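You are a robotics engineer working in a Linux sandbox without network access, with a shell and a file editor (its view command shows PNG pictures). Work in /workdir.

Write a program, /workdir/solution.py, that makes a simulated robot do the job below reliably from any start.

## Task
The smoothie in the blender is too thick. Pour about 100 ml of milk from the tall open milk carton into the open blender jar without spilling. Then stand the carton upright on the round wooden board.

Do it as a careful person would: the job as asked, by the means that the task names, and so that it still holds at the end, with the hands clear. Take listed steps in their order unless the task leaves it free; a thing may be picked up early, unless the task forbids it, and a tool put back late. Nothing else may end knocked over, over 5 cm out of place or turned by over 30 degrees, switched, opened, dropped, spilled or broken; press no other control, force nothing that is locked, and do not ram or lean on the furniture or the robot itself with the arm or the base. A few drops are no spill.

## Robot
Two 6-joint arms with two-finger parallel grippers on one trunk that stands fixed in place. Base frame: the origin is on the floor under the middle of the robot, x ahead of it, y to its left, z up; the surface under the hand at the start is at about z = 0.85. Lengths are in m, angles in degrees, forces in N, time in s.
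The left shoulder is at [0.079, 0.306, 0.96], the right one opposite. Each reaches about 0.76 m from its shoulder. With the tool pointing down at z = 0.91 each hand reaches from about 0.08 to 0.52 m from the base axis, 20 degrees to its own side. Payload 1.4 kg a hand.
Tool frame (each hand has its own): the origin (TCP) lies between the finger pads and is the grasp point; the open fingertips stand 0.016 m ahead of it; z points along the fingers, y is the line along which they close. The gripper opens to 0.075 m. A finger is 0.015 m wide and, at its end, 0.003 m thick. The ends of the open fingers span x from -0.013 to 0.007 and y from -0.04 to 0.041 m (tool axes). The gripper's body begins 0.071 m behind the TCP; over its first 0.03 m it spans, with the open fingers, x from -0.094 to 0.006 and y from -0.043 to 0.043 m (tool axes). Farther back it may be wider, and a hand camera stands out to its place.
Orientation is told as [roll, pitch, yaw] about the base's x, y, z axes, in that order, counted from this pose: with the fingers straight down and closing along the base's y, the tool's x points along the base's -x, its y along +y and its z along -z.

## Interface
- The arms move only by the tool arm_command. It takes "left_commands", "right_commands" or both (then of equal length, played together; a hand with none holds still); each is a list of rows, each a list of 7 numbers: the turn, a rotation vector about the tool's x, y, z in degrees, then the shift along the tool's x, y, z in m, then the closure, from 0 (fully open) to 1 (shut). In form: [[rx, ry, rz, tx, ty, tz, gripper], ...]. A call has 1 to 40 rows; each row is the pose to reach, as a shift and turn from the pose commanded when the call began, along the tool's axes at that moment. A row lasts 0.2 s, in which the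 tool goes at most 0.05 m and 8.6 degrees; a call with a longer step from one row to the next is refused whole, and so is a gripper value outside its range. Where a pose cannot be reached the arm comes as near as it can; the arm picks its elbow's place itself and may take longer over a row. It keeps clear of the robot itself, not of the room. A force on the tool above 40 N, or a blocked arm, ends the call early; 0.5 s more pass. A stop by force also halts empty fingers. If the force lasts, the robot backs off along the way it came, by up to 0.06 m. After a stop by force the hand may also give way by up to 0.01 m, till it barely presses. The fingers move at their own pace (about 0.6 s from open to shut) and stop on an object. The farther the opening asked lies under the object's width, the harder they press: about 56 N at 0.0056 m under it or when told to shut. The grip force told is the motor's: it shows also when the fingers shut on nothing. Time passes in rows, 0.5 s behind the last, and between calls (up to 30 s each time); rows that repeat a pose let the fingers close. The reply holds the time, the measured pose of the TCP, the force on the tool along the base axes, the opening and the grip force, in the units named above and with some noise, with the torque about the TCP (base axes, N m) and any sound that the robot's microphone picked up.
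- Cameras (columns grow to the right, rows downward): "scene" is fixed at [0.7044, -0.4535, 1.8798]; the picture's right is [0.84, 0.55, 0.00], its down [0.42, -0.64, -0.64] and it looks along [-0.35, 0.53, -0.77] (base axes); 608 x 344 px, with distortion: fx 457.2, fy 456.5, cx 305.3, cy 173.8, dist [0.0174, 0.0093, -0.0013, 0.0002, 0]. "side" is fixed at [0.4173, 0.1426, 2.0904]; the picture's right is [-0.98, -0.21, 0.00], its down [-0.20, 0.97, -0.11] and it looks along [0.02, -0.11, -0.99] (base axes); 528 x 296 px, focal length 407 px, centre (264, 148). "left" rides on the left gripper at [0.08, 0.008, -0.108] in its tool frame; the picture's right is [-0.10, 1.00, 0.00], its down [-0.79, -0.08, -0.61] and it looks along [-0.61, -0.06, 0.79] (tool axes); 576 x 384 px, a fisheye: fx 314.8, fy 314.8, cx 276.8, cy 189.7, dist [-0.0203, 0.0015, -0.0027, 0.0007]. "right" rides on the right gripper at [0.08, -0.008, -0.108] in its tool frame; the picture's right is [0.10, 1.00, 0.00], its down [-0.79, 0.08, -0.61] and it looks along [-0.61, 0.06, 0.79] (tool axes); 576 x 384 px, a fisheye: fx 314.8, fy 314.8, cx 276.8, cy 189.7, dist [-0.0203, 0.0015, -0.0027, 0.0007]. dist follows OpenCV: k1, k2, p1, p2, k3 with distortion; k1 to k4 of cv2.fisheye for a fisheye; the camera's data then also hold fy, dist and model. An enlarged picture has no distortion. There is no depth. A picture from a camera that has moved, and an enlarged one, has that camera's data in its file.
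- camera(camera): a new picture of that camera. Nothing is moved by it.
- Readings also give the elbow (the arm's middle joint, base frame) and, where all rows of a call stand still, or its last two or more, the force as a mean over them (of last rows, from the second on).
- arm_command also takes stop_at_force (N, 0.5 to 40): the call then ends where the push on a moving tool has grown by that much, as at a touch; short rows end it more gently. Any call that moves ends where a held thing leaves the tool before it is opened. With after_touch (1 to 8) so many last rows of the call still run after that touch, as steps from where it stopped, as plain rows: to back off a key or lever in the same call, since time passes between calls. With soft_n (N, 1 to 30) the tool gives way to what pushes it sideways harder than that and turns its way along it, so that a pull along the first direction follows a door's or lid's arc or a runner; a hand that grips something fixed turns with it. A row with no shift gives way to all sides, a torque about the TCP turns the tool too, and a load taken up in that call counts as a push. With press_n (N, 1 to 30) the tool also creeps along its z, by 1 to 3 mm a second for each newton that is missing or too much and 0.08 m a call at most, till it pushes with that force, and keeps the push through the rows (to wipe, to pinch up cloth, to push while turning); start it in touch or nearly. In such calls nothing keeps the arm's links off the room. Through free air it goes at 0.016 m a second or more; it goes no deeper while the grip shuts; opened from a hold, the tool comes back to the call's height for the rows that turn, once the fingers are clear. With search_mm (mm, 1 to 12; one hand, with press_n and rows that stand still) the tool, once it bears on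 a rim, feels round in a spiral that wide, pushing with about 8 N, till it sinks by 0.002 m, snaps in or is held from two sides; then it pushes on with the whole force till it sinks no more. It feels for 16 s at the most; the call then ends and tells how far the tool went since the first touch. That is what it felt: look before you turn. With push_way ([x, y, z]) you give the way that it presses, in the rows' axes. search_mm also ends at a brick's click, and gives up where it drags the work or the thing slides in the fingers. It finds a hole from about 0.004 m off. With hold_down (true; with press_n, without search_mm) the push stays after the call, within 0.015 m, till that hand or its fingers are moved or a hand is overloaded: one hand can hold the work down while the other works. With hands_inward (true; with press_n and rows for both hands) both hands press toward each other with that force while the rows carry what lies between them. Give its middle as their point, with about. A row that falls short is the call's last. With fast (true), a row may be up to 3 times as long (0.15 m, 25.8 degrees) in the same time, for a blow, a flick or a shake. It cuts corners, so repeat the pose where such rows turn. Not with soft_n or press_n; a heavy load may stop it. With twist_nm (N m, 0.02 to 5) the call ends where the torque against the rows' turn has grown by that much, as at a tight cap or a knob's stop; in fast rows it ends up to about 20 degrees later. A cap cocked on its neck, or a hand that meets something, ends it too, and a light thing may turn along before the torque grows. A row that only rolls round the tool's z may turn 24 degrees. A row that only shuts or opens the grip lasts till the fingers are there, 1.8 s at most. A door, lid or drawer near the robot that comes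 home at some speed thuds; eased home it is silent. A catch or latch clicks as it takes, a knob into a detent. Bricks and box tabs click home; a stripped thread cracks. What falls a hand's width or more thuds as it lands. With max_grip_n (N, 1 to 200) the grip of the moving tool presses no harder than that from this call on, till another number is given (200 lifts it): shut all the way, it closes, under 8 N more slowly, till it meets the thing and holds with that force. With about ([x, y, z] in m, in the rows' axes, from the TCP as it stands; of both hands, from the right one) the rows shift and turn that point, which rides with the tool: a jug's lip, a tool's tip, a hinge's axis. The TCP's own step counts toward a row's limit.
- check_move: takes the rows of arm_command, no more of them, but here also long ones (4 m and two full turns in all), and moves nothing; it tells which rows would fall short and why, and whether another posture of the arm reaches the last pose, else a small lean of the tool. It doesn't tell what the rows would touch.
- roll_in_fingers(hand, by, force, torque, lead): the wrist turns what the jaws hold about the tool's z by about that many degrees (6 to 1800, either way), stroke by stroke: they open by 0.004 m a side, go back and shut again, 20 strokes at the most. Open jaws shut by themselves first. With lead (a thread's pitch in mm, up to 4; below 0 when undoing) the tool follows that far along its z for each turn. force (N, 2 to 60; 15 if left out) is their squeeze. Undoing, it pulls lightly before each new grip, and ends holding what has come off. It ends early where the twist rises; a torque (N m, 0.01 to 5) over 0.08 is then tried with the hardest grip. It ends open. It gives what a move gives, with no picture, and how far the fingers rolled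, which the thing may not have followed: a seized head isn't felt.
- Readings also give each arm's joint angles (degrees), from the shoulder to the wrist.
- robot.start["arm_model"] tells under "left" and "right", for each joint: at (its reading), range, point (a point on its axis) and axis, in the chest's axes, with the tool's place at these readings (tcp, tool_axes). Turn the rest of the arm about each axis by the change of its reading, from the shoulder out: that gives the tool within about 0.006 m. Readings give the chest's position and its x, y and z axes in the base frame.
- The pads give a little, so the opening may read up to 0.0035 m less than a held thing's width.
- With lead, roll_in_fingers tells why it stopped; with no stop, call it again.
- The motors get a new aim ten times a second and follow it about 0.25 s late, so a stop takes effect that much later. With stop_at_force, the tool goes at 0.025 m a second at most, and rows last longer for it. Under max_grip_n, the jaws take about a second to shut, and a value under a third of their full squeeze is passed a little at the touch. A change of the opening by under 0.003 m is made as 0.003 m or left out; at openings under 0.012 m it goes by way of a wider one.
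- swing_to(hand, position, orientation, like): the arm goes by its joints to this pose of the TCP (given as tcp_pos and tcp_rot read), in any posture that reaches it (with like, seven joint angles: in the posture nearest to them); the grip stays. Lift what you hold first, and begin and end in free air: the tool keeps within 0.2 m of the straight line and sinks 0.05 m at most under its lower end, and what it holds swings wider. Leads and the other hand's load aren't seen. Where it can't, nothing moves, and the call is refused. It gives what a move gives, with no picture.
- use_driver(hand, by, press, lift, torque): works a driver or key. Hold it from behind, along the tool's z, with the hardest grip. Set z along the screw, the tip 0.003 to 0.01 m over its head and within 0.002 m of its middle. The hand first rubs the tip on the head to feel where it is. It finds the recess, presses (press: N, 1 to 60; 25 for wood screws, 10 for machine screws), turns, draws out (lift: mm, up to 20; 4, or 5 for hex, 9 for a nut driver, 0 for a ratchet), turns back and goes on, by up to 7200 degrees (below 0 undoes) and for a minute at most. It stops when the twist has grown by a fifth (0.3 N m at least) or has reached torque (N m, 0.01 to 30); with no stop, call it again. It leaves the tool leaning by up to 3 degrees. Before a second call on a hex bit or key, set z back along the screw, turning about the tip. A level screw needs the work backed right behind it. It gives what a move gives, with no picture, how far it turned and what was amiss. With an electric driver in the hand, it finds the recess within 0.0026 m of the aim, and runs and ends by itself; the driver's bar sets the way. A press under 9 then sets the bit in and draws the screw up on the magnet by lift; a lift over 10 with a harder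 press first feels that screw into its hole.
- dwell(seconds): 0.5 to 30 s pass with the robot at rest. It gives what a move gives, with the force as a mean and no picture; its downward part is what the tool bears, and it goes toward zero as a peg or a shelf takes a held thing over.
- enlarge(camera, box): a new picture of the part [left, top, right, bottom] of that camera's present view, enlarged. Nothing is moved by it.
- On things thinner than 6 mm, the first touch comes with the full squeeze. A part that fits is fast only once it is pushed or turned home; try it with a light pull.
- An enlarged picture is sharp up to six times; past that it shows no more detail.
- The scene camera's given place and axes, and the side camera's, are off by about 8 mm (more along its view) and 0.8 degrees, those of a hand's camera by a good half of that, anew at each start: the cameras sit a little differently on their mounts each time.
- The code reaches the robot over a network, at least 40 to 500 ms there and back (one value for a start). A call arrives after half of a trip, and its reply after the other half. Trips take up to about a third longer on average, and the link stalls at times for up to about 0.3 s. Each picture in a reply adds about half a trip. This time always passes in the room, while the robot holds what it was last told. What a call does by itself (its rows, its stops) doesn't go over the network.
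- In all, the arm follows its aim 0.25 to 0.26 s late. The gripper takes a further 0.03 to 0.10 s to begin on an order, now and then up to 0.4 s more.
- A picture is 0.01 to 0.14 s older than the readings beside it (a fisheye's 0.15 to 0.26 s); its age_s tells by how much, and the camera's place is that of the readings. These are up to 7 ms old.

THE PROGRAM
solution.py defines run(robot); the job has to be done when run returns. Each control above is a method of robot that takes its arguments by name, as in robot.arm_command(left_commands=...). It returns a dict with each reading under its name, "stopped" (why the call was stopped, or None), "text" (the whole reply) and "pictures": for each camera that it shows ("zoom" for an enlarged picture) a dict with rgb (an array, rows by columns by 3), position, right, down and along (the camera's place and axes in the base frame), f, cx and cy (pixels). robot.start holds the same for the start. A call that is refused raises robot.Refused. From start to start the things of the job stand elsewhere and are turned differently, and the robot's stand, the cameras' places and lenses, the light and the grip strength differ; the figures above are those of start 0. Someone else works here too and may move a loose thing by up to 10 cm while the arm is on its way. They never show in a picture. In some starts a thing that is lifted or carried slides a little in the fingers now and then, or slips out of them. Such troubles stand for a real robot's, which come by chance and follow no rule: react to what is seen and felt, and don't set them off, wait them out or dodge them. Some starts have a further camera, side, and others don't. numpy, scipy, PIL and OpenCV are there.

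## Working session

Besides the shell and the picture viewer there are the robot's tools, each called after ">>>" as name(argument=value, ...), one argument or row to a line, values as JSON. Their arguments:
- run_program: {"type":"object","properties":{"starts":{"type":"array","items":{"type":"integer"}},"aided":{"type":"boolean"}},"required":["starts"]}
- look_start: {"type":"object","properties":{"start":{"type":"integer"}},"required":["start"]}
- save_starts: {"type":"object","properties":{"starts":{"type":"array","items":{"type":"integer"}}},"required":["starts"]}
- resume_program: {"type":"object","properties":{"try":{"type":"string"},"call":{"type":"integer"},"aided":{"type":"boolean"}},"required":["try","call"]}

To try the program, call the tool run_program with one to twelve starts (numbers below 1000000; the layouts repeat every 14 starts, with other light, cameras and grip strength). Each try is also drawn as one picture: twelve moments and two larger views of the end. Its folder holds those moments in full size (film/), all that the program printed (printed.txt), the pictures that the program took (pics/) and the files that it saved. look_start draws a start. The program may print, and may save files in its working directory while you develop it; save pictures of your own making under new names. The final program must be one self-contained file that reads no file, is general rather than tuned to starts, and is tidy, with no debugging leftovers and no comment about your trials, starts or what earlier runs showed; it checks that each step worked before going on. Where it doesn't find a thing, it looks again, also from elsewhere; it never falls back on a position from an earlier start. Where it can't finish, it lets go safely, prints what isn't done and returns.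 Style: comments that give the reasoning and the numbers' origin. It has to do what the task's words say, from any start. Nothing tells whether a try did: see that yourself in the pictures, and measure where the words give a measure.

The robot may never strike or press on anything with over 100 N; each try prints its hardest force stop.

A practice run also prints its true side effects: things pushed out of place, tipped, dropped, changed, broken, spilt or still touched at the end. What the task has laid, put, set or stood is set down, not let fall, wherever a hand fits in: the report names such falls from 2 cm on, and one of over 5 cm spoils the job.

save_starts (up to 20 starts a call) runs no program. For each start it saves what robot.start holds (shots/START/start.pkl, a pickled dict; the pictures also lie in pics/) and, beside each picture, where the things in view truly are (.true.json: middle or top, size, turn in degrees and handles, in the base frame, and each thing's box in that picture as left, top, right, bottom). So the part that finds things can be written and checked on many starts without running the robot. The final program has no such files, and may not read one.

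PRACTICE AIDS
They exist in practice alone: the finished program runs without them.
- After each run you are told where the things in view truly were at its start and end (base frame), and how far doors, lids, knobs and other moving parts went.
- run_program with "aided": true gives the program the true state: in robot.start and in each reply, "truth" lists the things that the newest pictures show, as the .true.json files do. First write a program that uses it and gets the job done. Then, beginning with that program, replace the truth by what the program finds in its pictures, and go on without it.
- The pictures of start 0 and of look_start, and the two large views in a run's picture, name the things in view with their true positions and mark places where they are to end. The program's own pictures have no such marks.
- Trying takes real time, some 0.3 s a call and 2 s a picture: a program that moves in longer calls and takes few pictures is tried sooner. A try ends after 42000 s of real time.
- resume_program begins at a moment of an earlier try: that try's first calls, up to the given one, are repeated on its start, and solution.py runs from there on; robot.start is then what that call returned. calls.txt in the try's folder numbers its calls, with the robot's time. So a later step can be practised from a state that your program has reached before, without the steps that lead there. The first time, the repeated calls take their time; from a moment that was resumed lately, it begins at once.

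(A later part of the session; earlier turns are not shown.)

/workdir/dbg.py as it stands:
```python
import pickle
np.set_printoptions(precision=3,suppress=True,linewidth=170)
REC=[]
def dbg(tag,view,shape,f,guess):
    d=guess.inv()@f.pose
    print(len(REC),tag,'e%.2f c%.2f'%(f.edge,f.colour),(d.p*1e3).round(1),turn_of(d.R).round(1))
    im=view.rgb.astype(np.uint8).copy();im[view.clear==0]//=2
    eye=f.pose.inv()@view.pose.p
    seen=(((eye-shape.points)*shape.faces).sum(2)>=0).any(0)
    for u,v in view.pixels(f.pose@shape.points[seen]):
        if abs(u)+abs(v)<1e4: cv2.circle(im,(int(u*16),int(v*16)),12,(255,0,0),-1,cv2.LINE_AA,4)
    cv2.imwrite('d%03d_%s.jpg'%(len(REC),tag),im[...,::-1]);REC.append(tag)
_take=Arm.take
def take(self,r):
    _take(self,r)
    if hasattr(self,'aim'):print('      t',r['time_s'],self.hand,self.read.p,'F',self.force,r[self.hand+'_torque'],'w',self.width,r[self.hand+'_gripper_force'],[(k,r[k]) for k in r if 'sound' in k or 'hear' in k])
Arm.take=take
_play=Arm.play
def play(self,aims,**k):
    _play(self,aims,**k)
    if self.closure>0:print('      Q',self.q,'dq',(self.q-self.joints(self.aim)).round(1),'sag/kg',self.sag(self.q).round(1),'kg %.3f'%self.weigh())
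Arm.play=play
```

>>> run_program(
  starts=[5],
  aided=true,
)

```text
start 5: the program ran to its end; ended at 111 s after 97 calls; force stops 0; side effects: milk carton is still touched; picture: runs/007_start5/film.png
truly, at the start (base frame, m): milk carton middle [0.481, -0.135, 0.966], turned -130.0 degrees; blender jar middle [0.637, -0.03, 1.068], turned -90.0 degrees; round wooden board middle [0.41, 0.15, 0.865], turned -90.0 degrees; blender speed dial middle [0.567, -0.079, 0.89], turned to 0.0 degrees (shut 0.0, open 100.0); tall glass middle [0.59, 0.38, 0.918], turned -90.0 degrees; plastic milk jug middle [0.611, 0.255, 0.925], turned 120.0 degrees; top drawer middle [0.508, 0.55, 0.728], slid to 0.0 (shut 0.0, open 0.475); blender base middle [0.638, -0.031, 0.919], turned -90.0 degrees; blender cord middle [0.648, -0.582, 0.863]; spoon middle [0.62, 0.48, 0.859], turned 4.0 degrees; tall glass middle [0.71, 0.35, 0.918], turned -90.0 degrees; right cupboard door middle [0.309, -0.349, 0.481], turned to 0.0 degrees (shut 0.0, open 108.0); second drawer middle [0.508, 0.55, 0.596], slid to 0.0 (shut 0.0, open 0.475); microwave door middle [0.801, -0.431, 0.984], turned to 0.0 degrees (shut 0.0, open 100.0)
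truly, at the end (base frame, m): milk carton middle [0.631, -0.215, 1.142], turned 179.0 degrees; blender jar middle [0.638, -0.03, 1.068], turned -90.0 degrees; round wooden board middle [0.41, 0.15, 0.865], turned -90.0 degrees; blender drive coupling middle [0.638, -0.031, 0.968], turned to -0.0 degrees (shut 0.0, open 360.0); plastic milk jug middle [0.611, 0.255, 0.925], turned 120.0 degrees; blender speed dial middle [0.567, -0.079, 0.89], turned to 0.0 degrees (shut 0.0, open 100.0); blender base middle [0.638, -0.031, 0.919], turned -90.0 degrees; microwave door middle [0.801, -0.431, 0.984], turned to 0.0 degrees (shut 0.0, open 100.0); tall glass middle [0.59, 0.38, 0.918], turned -90.0 degrees; tall glass middle [0.71, 0.35, 0.918], turned -90.0 degrees; lid middle [0.82, -0.07, 0.855], turned -90.0 degrees; tall glass middle [0.78, 0.255, 0.918], turned -90.0 degrees; food processor dial middle [0.94, -0.079, 0.923], turned to 0.0 degrees (shut 0.0, open 60.0); pulse button middle [0.971, -0.073, 0.976], slid to -0.0 (shut 0.0, open 0.003)
truly, parts that move: blender speed dial turns from 0 (shut) to 100 (open) degrees: 0 at the start, 0 to 0 on the way, 0 at the end; top drawer slides from 0 (shut) to 475 (open) mm: 0 at the start, 0 to 0 on the way, 0 at the end; right cupboard door turns from 0 (shut) to 108 (open) degrees: 0 at the start, 0 to 0 on the way, 0 at the end; second drawer slides from 0 (shut) to 475 (open) mm: 0 at the start, 0 to 0 on the way, 0 at the end; microwave door turns from 0 (shut) to 100 (open) degrees: 0 at the start, 0 to 0 on the way, 0 at the end; pulse button slides from 0 (shut) to 3 (open) mm: -0 at the start, -0 to -0 on the way, -0 at the end; food processor dial turns from 0 (shut) to 60 (open) degrees: 0 at the start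, 0 to 0 on the way, 0 at the end; microwave turntable turns from 0 (shut) to 90 (open) degrees: 0 at the start, 0 to 0 on the way, 0 at the end
[ 0.   3.8  2.9  9.  -0.5  2. ] kg 0.719
      t 108.0 right [ 0.628 -0.184  1.166] F [ 7.4  4.3 -4.5] [0.08, -0.05, -0.01] w 0.0658 27.7 []
      Q [ 22.2  26.7  63.3  14.5 124.  -21.6] dq [ 0.2  4.4  1.5  7.4 -1.2  0.9] sag/kg [ 0.   3.9  3.  10.5 -1.5  1.2] kg 0.743
      t 110.6 right [ 0.625 -0.216  1.155] F [ 4.3  0.3 -5.1] [-0.1, -0.02, -0.05] w 0.0656 27.4 []
      Q [ 12.1  20.3  70.   16.8 103.9   4.4] dq [ 0.3  3.8  2.7  8.8  0.1 -0.4] sag/kg [ 0.   3.9  3.2 12.  -0.6 -0. ] kg 0.762
```

```bash
cd /workdir && ls -la . src runs runs/007_start5 | head -120 && wc -l src/*.py dbg.py exp1.py
```

```text
.:
total 136
drwxr-xr-x  7 agent agent  4096 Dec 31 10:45 .
drwxr-xr-x 22 root  root   4096 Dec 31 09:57 ..
-rw-r--r--  1 agent agent  2142 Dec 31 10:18 arm0.py
-rw-r--r--  1 agent agent  1339 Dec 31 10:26 cam.py
-rw-r--r--  1 agent agent  1128 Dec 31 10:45 dbg.py
-rw-r--r--  1 agent agent   697 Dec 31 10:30 dev.py
-rw-r--r--  1 agent agent  3113 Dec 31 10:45 exp1.py
-rw-r--r--  1 agent agent  1435 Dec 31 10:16 kin.py
-rw-r--r--  1 agent agent   751 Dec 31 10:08 kin0.py
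-rw-r--r--  1 agent agent   714 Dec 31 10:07 mont.py
drwxr-xr-x  2 agent agent  4096 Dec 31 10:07 pics
drwxr-xr-x 20 agent agent  4096 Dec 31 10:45 runs
drwxr-xr-x 22 agent agent  4096 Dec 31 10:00 shots
-rw-r--r--  1 agent agent 32417 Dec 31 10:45 solution.py
drwxr-xr-x  2 agent agent  4096 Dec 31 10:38 src
drwxr-xr-x  3 agent agent  4096 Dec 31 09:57 start0
-rw-r--r--  1 agent agent   957 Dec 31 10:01 summ.py
-rw-r--r--  1 agent agent  1054 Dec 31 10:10 t1.py
-rw-r--r--  1 agent agent   857 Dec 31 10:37 t10.py
-rw-r--r--  1 agent agent   655 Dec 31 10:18 t2.py
-rw-r--r--  1 agent agent   796 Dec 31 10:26 t3.py
-rw-r--r--  1 agent agent   759 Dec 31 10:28 t4.py
-rw-r--r--  1 agent agent  1776 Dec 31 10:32 t5.py
-rw-r--r--  1 agent agent  1152 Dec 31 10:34 t6.py
-rw-r--r--  1 agent agent  1208 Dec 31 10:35 t7.py
-rw-r--r--  1 agent agent  1031 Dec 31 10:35 t8.py
-rw-r--r--  1 agent agent   744 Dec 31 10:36 t9.py

runs:
total 80
drwxr-xr-x 20 agent agent 4096 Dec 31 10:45 .
drwxr-xr-x  7 agent agent 4096 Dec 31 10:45 ..
drwxr-xr-x  4 agent agent 4096 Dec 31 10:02 002_start1
drwxr-xr-x  4 agent agent 4096 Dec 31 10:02 002_start5
drwxr-xr-x  4 agent agent 4096 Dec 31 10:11 003_start1
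drwxr-xr-x  4 agent agent 4096 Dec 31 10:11 003_start5
drwxr-xr-x  4 agent agent 4096 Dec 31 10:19 004_start0
drwxr-xr-x  4 agent agent 4096 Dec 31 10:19 004_start2
drwxr-xr-x  4 agent agent 4096 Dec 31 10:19 004_start5
drwxr-xr-x  4 agent agent 4096 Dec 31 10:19 004_start8
drwxr-xr-x  4 agent agent 4096 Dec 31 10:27 005_start0
drwxr-xr-x  4 agent agent 4096 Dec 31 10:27 005_start1
drwxr-xr-x  4 agent agent 4096 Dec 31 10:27 005_start11
drwxr-xr-x  4 agent agent 4096 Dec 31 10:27 005_start12
drwxr-xr-x  4 agent agent 4096 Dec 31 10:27 005_start3
drwxr-xr-x  4 agent agent 4096 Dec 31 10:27 005_start4
drwxr-xr-x  4 agent agent 4096 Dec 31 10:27 005_start6
drwxr-xr-x  4 agent agent 4096 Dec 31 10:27 005_start8
drwxr-xr-x  4 agent agent 4096 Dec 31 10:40 006_start5
drwxr-xr-x  4 agent agent 4096 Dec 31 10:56 007_start5

runs/007_start5:
total 28736
drwxr-xr-x  4 agent agent     4096 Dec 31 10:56 .
drwxr-xr-x 20 agent agent     4096 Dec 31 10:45 ..
-rw-r--r--  1 agent agent     1856 Jan  1  1970 calls.txt
-rw-r--r--  1 agent agent    70083 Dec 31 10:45 d000_jar.jpg
-rw-r--r--  1 agent agent   107526 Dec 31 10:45 d001_jar.jpg
-rw-r--r--  1 agent agent    74032 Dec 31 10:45 d002_sjar.jpg
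-rw-r--r--  1 agent agent    64426 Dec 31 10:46 d003_far.jpg
-rw-r--r--  1 agent agent    88377 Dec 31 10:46 d004_near.jpg
-rw-r--r--  1 agent agent    84793 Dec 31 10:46 d005_near.jpg
-rw-r--r--  1 agent agent    83708 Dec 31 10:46 d006_near.jpg
-rw-r--r--  1 agent agent    75950 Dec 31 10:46 d007_near.jpg
-rw-r--r--  1 agent agent    75845 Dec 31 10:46 d008_near.jpg
-rw-r--r--  1 agent agent    66568 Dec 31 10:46 d009_near.jpg
-rw-r--r--  1 agent agent    66989 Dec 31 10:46 d010_held.jpg
-rw-r--r--  1 agent agent    70494 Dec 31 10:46 d011_spour.jpg
-rw-r--r--  1 agent agent   110034 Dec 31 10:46 d012_pour.jpg
-rw-r--r--  1 agent agent    70068 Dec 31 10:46 d013_spour.jpg
-rw-r--r--  1 agent agent   112326 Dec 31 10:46 d014_pour.jpg
-rw-r--r--  1 agent agent    67556 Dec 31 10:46 d015_spour.jpg
-rw-r--r--  1 agent agent   113480 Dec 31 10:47 d016_pour.jpg
-rw-r--r--  1 agent agent   113101 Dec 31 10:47 d017_pour.jpg
-rw-r--r--  1 agent agent   112439 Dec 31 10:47 d018_pour.jpg
-rw-r--r--  1 agent agent   110766 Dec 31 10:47 d019_pour.jpg
-rw-r--r--  1 agent agent   113286 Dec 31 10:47 d020_pour.jpg
-rw-r--r--  1 agent agent   113967 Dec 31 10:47 d021_pour.jpg
-rw-r--r--  1 agent agent   115048 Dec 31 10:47 d022_pour.jpg
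-rw-r--r--  1 agent agent   112221 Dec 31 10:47 d023_pour.jpg
-rw-r--r--  1 agent agent   112938 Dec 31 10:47 d024_pour.jpg
-rw-r--r--  1 agent agent   114929 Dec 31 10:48 d025_pour.jpg
-rw-r--r--  1 agent agent   113526 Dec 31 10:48 d026_pour.jpg
-rw-r--r--  1 agent agent   111672 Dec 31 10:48 d027_pour.jpg
-rw-r--r--  1 agent agent   111127 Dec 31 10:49 d028_pour.jpg
-rw-r--r--  1 agent agent   114196 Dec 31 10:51 d029_pour.jpg
drwxr-xr-x  2 agent agent     4096 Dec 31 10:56 film
-rw-r--r--  1 agent agent  1517999 Jan  1  1970 film.png
drwxr-xr-x  2 agent agent     4096 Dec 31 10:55 pics
-rw-r--r--  1 agent agent    14233 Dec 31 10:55 printed.txt
-rw-r--r--  1 agent agent 24894359 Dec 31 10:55 rec.pkl
-rw-r--r--  1 agent agent    32417 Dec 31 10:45 solution.py

src:
total 52
drwxr-xr-x 2 agent agent 4096 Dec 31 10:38 .
drwxr-xr-x 7 agent agent 4096 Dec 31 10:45 ..
-rw-r--r-- 1 agent agent  112 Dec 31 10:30 a_head.py
-rw-r--r-- 1 agent agent 1486 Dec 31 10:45 b_geom.py
-rw-r--r-- 1 agent agent 9494 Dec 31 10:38 c_view.py
-rw-r--r-- 1 agent agent 5190 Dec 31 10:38 d_things.py
-rw-r--r-- 1 agent agent 8827 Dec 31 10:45 e_arm.py
-rw-r--r-- 1 agent agent 3067 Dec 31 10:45 f_job.py
    6 src/a_head.py
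   55 src/b_geom.py
  201 src/c_view.py
  112 src/d_things.py
  191 src/e_arm.py
   71 src/f_job.py
   22 dbg.py
   46 exp1.py
  704 total
```

```bash
cd /workdir && cat src/a_head.py src/b_geom.py src/c_view.py src/d_things.py
```

```text
from collections import namedtuple

import cv2
import numpy as np
from scipy.spatial.transform import Rotation

# ---------------------------------------------------------------- geometry

X, Y, Z = np.eye(3)


def rot(axis, degrees):
    return cv2.Rodrigues(unit(axis) * np.radians(degrees))[0]


def unit(v):
    v = np.asarray(v, float)
    return v / (np.linalg.norm(v, axis=-1, keepdims=True) + 1e-12)


def turn_of(R):
    """Rotation vector in degrees."""
    return Rotation.from_matrix(R).as_rotvec(degrees=True)


def bearing(v):
    return np.degrees(np.arctan2(v[1], v[0]))


def toward(degrees):
    """Level unit vector with that bearing."""
    return rot(Z, degrees) @ X


class Pose:
    """A rigid transform; a @ b chains two, or maps the points b."""

    def __init__(self, p=(0, 0, 0), R=np.eye(3)):
        self.p, self.R = np.array(p, float), np.array(R, float)

    def __matmul__(self, other):
        if isinstance(other, Pose):
            return Pose(self @ other.p, self.R @ other.R)
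        return np.asarray(other, float) @ self.R.T + self.p

    def inv(self):
        return Pose(-self.R.T @ self.p, self.R.T)

    def shifted(self, by):
        return Pose(self.p + by, self.R)

    def blend(self, other, t):
        turn = Rotation.from_rotvec(t * turn_of(other.R @ self.R.T), degrees=True)
        return Pose(self.p + t * (other.p - self.p), turn.as_matrix() @ self.R)

    def gap(self, other):
        """Distance and angle to another pose."""
        return (np.linalg.norm(other.p - self.p),
                np.linalg.norm(turn_of(other.R @ self.R.T)))


# ---------------------------------------------------------------- pictures

class View:
    """One picture with its camera, and the maps that shapes are matched against."""

    def __init__(self, picture):
        self.rgb = np.asarray(picture["rgb"]).astype(np.float32)
        self.size = np.array(self.rgb.shape[1::-1])
        axes = np.array([picture["right"], picture["down"], picture["along"]], float).T
        self.pose = Pose(picture["position"], Rotation.from_matrix(axes).as_matrix())
        self.f = np.array([picture["f"], picture.get("fy", picture["f"])], np.float32)
        self.centre = np.array([picture["cx"], picture["cy"]], np.float32)
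        self.fisheye = picture.get("model") == "fisheye"
        self.dist = np.array(picture.get("dist", np.zeros(5)), np.float32)
        self.clear = np.ones(self.rgb.shape[:2], np.float32)    # 0 where the gripper is
        self.maps = {}

    def pixels(self, points):
        return self.project(self.pose.inv() @ points)

    def project(self, d):
        """Pixels of points given in the camera's own axes."""
        x, y, z = d[..., 0], d[..., 1], d[..., 2]
        if self.fisheye:
            k1, k2, k3, k4 = self.dist
            r = np.sqrt(x * x + y * y) + 1e-9
            angle = np.arctan2(r, z)
            s = np.minimum(angle * angle, 2.5)
            gain = angle * (1 + s * (k1 + s * (k2 + s * (k3 + s * k4)))) / r
            x, y = x * gain, y * gain
        else:
            z = np.maximum(z, 1e-2)
            x, y = x / z, y / z
            if self.dist.any():
                k1, k2, p1, p2, k3 = self.dist
                s = np.minimum(x * x + y * y, 2.5)
                gain = 1 + s * (k1 + s * (k2 + s * k3))
                x, y = (x * gain + 2 * p1 * x * y + p2 * (s + 2 * x * x),
                        y * gain + 2 * p2 * x * y + p1 * (s + 2 * y * y))
        return np.stack([x * self.f[0] + self.centre[0], y * self.f[1] + self.centre[1]], -1)

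    def scale(self, point):
        """Pixels per metre at a point."""
        return self.f[0] / np.linalg.norm(point - self.pose.p)

    def edges(self, blur):
        """Edge strength times (cos, sin) of twice the gradient's angle.

        Against an outline's normal this gives +1 for an edge along the outline, -1
        across it and 0 in clutter. The strength saturates, so that a faint but
        unbroken outline beats a few stark lines of the tablecloth or the tiles."""
        key = ("edges", blur)
        if key not in self.maps:
            if blur:
                self.maps[key] = cv2.GaussianBlur(self.edges(0), (0, 0), blur)
            else:
                smooth = cv2.GaussianBlur(np.sqrt(self.rgb) * 16, (0, 0), 1.0)
                gx, gy = (cv2.Sobel(smooth, cv2.CV_32F, i, 1 - i) / 8 for i in (1, 0))
                xx, yy, xy = (gx * gx).mean(2), (gy * gy).mean(2), (gx * gy).mean(2)
                strength = np.sqrt(xx + yy) + 1e-6
                gain = self.clear / (strength * (strength + 4.0))
                self.maps[key] = np.dstack([(xx - yy) * gain, 2 * xy * gain])
        return self.maps[key]

    def colour(self, name, blur=0):
        """How much each pixel has that colour, from 0 to 1."""
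        key = (name, blur)
        if key not in self.maps:
            if blur:
                self.maps[key] = cv2.GaussianBlur(self.colour(name), (0, 0), blur)
            else:
                r, g, b = np.moveaxis(self.balanced(), 2, 0)
                self.maps[key] = (np.clip(COLOURS[name](r, g, b), 0, 1) * self.clear
                                  ).astype(np.float32)
        return self.maps[key]

    def balanced(self):
        """Log colours without the camera's cast; a kitchen is mostly white or grey."""
        if "log" not in self.maps:
            log = np.log(cv2.GaussianBlur(self.rgb, (0, 0), 0.7) + 12)
            flat = log[::4, ::4].reshape(-1, 3)
            tint = flat - flat.mean(1, keepdims=True)
            pale = np.ptp(tint, axis=1) <= max(0.3, np.median(np.ptp(tint, axis=1)))
            self.maps["log"] = log - np.median(tint[pale], axis=0)
        return self.maps["log"]


# Ramps on differences of log colours, which shade and exposure leave alone. Each is
# 1 on the thing itself and 0 on the paler colours of the tablecloth and the tiles.
COLOURS = {
    "green": lambda r, g, b: np.minimum(g - r - 0.15, g - b - 0.05) / 0.2,
    "blue": lambda r, g, b: np.minimum(b - g - 0.10, g - r + 0.25) / 0.15,
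    "wood": lambda r, g, b: np.minimum(r - g - 0.15, g - b - 0.15) / 0.15,
}


def sample(image, pixels):
    """Bilinear values at an array of pixels (rows by columns by 2); 0 outside."""
    return cv2.remap(image, np.ascontiguousarray(pixels, np.float32), None, cv2.INTER_LINEAR)


class Shape:
    """What a thing looks like: outline points and coloured points, in its own frame."""

    def __init__(self):
        self.points, self.tangents = np.zeros((2, 0, 3), np.float32)
        self.faces = np.zeros((2, 0, 3), np.float32)
        self.patches = []

    def line(self, a, b, count, faces=((0, 0, 0), (0, 0, 0))):
        """An edge, seen where one of the two faces that meet in it is (or always)."""
        a, b = np.array(a, float), np.array(b, float)
        steps = (np.arange(count)[:, None] + 0.5) / count
        self.points = np.vstack([self.points, a + steps * (b - a)]).astype(np.float32)
        self.tangents = np.vstack([self.tangents, [unit(b - a)] * count]).astype(np.float32)
        more = np.repeat(np.array(faces, np.float32)[:, None], count, 1)
        self.faces = np.concatenate([self.faces, more], 1)

    def patch(self, colour, points, weights, normals=(0, 0, 0)):
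        """Points that have a colour (weight above 0) or lack it (below 0)."""
        points = np.array(points, np.float32)
        self.patches.append((colour, points, np.broadcast_to(np.float32(weights), len(points)),
                             np.broadcast_to(np.float32(normals), points.shape)))

    def match(self, view, p, R, blur, fair=False):
        """Edge and colour scores of many poses (p, R) at once.

        With fair, what lies outside the picture or behind the gripper doesn't count."""
        R = (view.pose.R.T @ R).astype(np.float32)
        p = ((p - view.pose.p) @ view.pose.R).astype(np.float32)
        eye = -np.einsum("nji,nj->ni", R, p)

        def pixels(points):
            return view.project(points @ R.transpose(0, 2, 1) + p[:, None])

        def facing(points, normals):
            return eye @ normals.T >= (points * normals).sum(1)

        seen = facing(self.points, self.faces[0]) | facing(self.points, self.faces[1])
        used = seen.any(0)
        at = pixels(self.points[used])
        along = pixels(self.points[used] + 1e-3 * self.tangents[used]) - at
        u, v = along[..., 0], along[..., 1]
        field = sample(view.edges(blur), at)
        agree = (field[..., 0] * (v * v - u * u) - 2 * field[..., 1] * u * v) / (u * u + v * v + 1e-9)
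        # Foreshortened edges count by their length in the picture.
        weight = seen[:, used] * np.sqrt(u * u + v * v)
        if fair:
            weight = weight * (sample(view.clear, at) + 0.05)
        edge = (agree * weight).sum(1) / (weight.sum(1) + 1e-9)
        colour = np.zeros(len(p))
        for name, points, weights, normals in self.patches:
            seen = facing(points, normals)
            used = seen.any(0)
            if used.any():
                values = sample(view.colour(name, blur), pixels(points[used]))
                for sign in (1, -1):
                    w = seen[:, used] * np.maximum(sign * weights[used], 0)
                    colour += sign * (values * w).sum(1) / (w.sum(1) + 1e-9)
        return edge, colour


Fit = namedtuple("Fit", "pose edge colour")


def fit(shape, view, guess, shift, turn, colour_weight=0.3, draws=4000):
    """The pose near guess that best explains the picture, by differential evolution.

    shift (m) and turn (degrees) tell how far off the guess may be along and about
    its own axes. The maps are sharpened as the population closes in."""
    rng = np.random.default_rng(0)
    spread = np.r_[np.broadcast_to(shift, 3), np.radians(np.broadcast_to(turn, 3))]

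    def poses(x):
        x = x * spread
        return guess @ x[:, :3], guess.R @ Rotation.from_rotvec(x[:, 3:]).as_matrix()

    def merit(x, blur):
        edge, colour = shape.match(view, *poses(x), blur)
        # Blurring thins an edge out; the last term settles what the picture leaves open.
        return edge * (1 + blur / 2) + colour_weight * colour - 0.003 * (x * x).sum(1)

    reach = np.max(shift) * view.scale(guess.p)
    blurs = [b for b in (8, 4, 2) if b < reach / 5] + [1, 0]
    crowd = rng.normal(size=(draws, 6))
    for blur in blurs:
        score = merit(crowd, blur)
        keep = np.argsort(-score)[:120 if blur > 1 else 60]
        crowd, score, n = crowd[keep], score[keep], len(keep)
        for _ in range(12 if blur else 40):
            leaders = crowd[np.argsort(-score)[rng.integers(n // 5, size=n)]]
            trial = crowd + 0.6 * (crowd[rng.permutation(n)] - crowd[rng.permutation(n)])
            trial += rng.uniform(0, 0.8, (n, 1)) * (leaders - crowd)
            new = merit(trial, blur)
            better = new > score
            crowd[better], score[better] = trial[better], new[better]
    p, R = poses(crowd[[np.argmax(score)]])
    edge, colour = shape.match(view, p, R, 0, fair=True)
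    return Fit(Pose(p[0], R[0]), float(edge[0]), float(colour[0]))


# ---------------------------------------------------------------- the things

# Sizes in metres, measured on enlarged pictures. Each thing's frame has z up.
TABLE = 0.85
CARTON_HALF = 0.0325        # half the width of its square body
CARTON_TOP = 0.111          # from its middle (its frame) to its green top, and to its foot
SPOUT = np.array([0, 0, 0.122])     # the mouth, in the middle of the top
RIM_RADIUS = 0.070          # the jar's frame lies in the middle of its blue rim's top
RIM_HEIGHT = 0.312          # over the table, with the jar on its base
BOARD_RADIUS = 0.1235       # the board's frame lies in the middle of its top
BOARD_HEIGHT = 0.030


def ring(radius, z, count, start=0.0, span=360.0):
    angles = np.radians(start + span * (np.arange(count) + 0.5) / count)
    return np.c_[radius * np.cos(angles), radius * np.sin(angles), np.full(count, z)]


def add_arc(shape, radius, z, count, start=0.0, span=360.0):
    for point in ring(radius, z, count, start, span):
        step = 1e-2 * np.cross(Z, point)
        shape.line(point - step, point + step, 1)


def finger_shape():
    """The open fingers' outline as the hand's own camera sees it, in the tool frame."""
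    corners = np.array([[5.1, 53.6, -28.9], [5.1, 46.8, -13.3], [5.1, 41.5, 16.3],
                        [7.5, 37.5, 12.5], [-3.7, 37.5, 11.7], [-18.1, 37.5, -3.9],
                        [-36.8, 37.5, -33.1]]) / 1000
    shape = Shape()
    for side in (corners, corners * [1, -1, 1]):
        for a, b, count in zip(side, side[1:], (6, 12, 4, 8, 8, 12)):
            shape.line(a, b, count)
    return shape


def carton_shape():
    """A white square prism, green on top and along the top of each side."""
    w, h = CARTON_HALF, CARTON_TOP
    shape = Shape()
    spots = [(point, 1, Z) for point in ring(0.026, h, 12)]
    spots += [(point, -0.5, Z) for point in ring(0.0115, SPOUT[2] - 0.002, 6)]
    for normal in (X, Y, -X, -Y):
        side = np.cross(Z, normal)
        a, b = w * (normal + side), w * (normal - side)
        # The upright edges stop 2 cm short of the top, where the carton is folded in.
        shape.line(a - h * Z, a + (h - 0.02) * Z, 28, (normal, side))
        shape.line(a + h * Z, b + h * Z, 10, (normal, Z))
        shape.line(a - h * Z, b - h * Z, 10, (normal, -Z))
        spots += [(w * normal + k * side + (h - 0.003) * Z, 1, normal) for k in (-0.015, 0, 0.015)]
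        spots += [(w * normal + k * side + z * Z, -1, normal)
                  for k in (-0.028, 0.028) for z in (0, 0.06, 0.085)]
    shape.patch("green", *zip(*spots))
    return shape


def jar_shape(eye):
    """The jar as seen from eye (in its frame): rim, glass walls and the black collar."""
    shape = Shape()
    front = bearing(eye)
    add_arc(shape, RIM_RADIUS, 0, 32)
    for radius, z in ((RIM_RADIUS, -0.0075), (0.047, -0.160), (0.054, -0.171), (0.055, -0.193)):
        add_arc(shape, radius, z, 14, front - 80, 160)
    for side in (toward(front + 85), toward(front - 85)):
        shape.line(0.055 * side - 0.173 * Z, 0.055 * side - 0.191 * Z, 4)
    band = ring(0.0685, -0.0035, 32)
    beside = [ring(RIM_RADIUS + 0.008, 0.02, 16), ring(0.06, -0.03, 16)]
    shape.patch("blue", np.vstack([band, *beside]), [1] * 32 + [-1] * 32)
    return shape


def board_shape(eye):
    """A wooden disc with a rounded edge, as seen from eye (in its frame)."""
    shape = Shape()
    front = bearing(eye)
    add_arc(shape, BOARD_RADIUS - 0.002, -0.002, 24, front + 90, 180)
    add_arc(shape, BOARD_RADIUS - 0.002, -0.018, 24, front - 90, 180)
    inside = [ring(BOARD_RADIUS - 0.01, 0, 24), ring(0.06, 0, 8)]
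    beside = [ring(BOARD_RADIUS + 0.012, 0.003, 12, front + 90, 180),
              ring(BOARD_RADIUS + 0.012, -0.025, 12, front - 90, 180)]
    shape.patch("wood", np.vstack(inside + beside), [1] * 32 + [-1] * 24)
    return shape


FINGERS, CARTON = finger_shape(), carton_shape()

Thing = namedtuple("Thing", "name shape height yaws least_edge least_colour")
THE_CARTON = Thing("carton", lambda eye: CARTON, TABLE + CARTON_TOP, (0, 30, 60), 0.25, 0.4)
THE_JAR = Thing("jar", jar_shape, TABLE + RIM_HEIGHT, (0,), 0.35, 0.3)
THE_BOARD = Thing("board", board_shape, TABLE + BOARD_HEIGHT, (0,), 0.3, 0.5)


def candidates(thing, view, count=3):
    """The likeliest places of a standing thing, out of all that the arms can reach."""
    grid = np.mgrid[0.26:0.85:0.008, -0.5:0.55:0.008].reshape(2, -1).T
    grid = np.c_[grid, np.full(len(grid), thing.height)]
    shape = thing.shape(view.pose.p - grid.mean(0))
    scores = []
    for yaw in thing.yaws:
        edge, colour = shape.match(view, grid, np.tile(rot(Z, yaw), (len(grid), 1, 1)), 1)
        scores.append(edge + colour)
    best, yaws = np.max(scores, 0), np.take(thing.yaws, np.argmax(scores, 0))
    found = []
    for _ in range(count):
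        i = np.argmax(best)
        best[np.linalg.norm(grid - grid[i], axis=1) < 0.04] = -np.inf
        guess = Pose(grid[i], rot(Z, yaws[i]))
        found.append(fit(thing.shape(view.pose.p - guess.p), view, guess, 0.008,
                         (0.7, 0.7, 20 if len(thing.yaws) > 1 else 0), 0.6, 1000))
    return sorted(found, key=lambda f: -(f.edge + f.colour))
```

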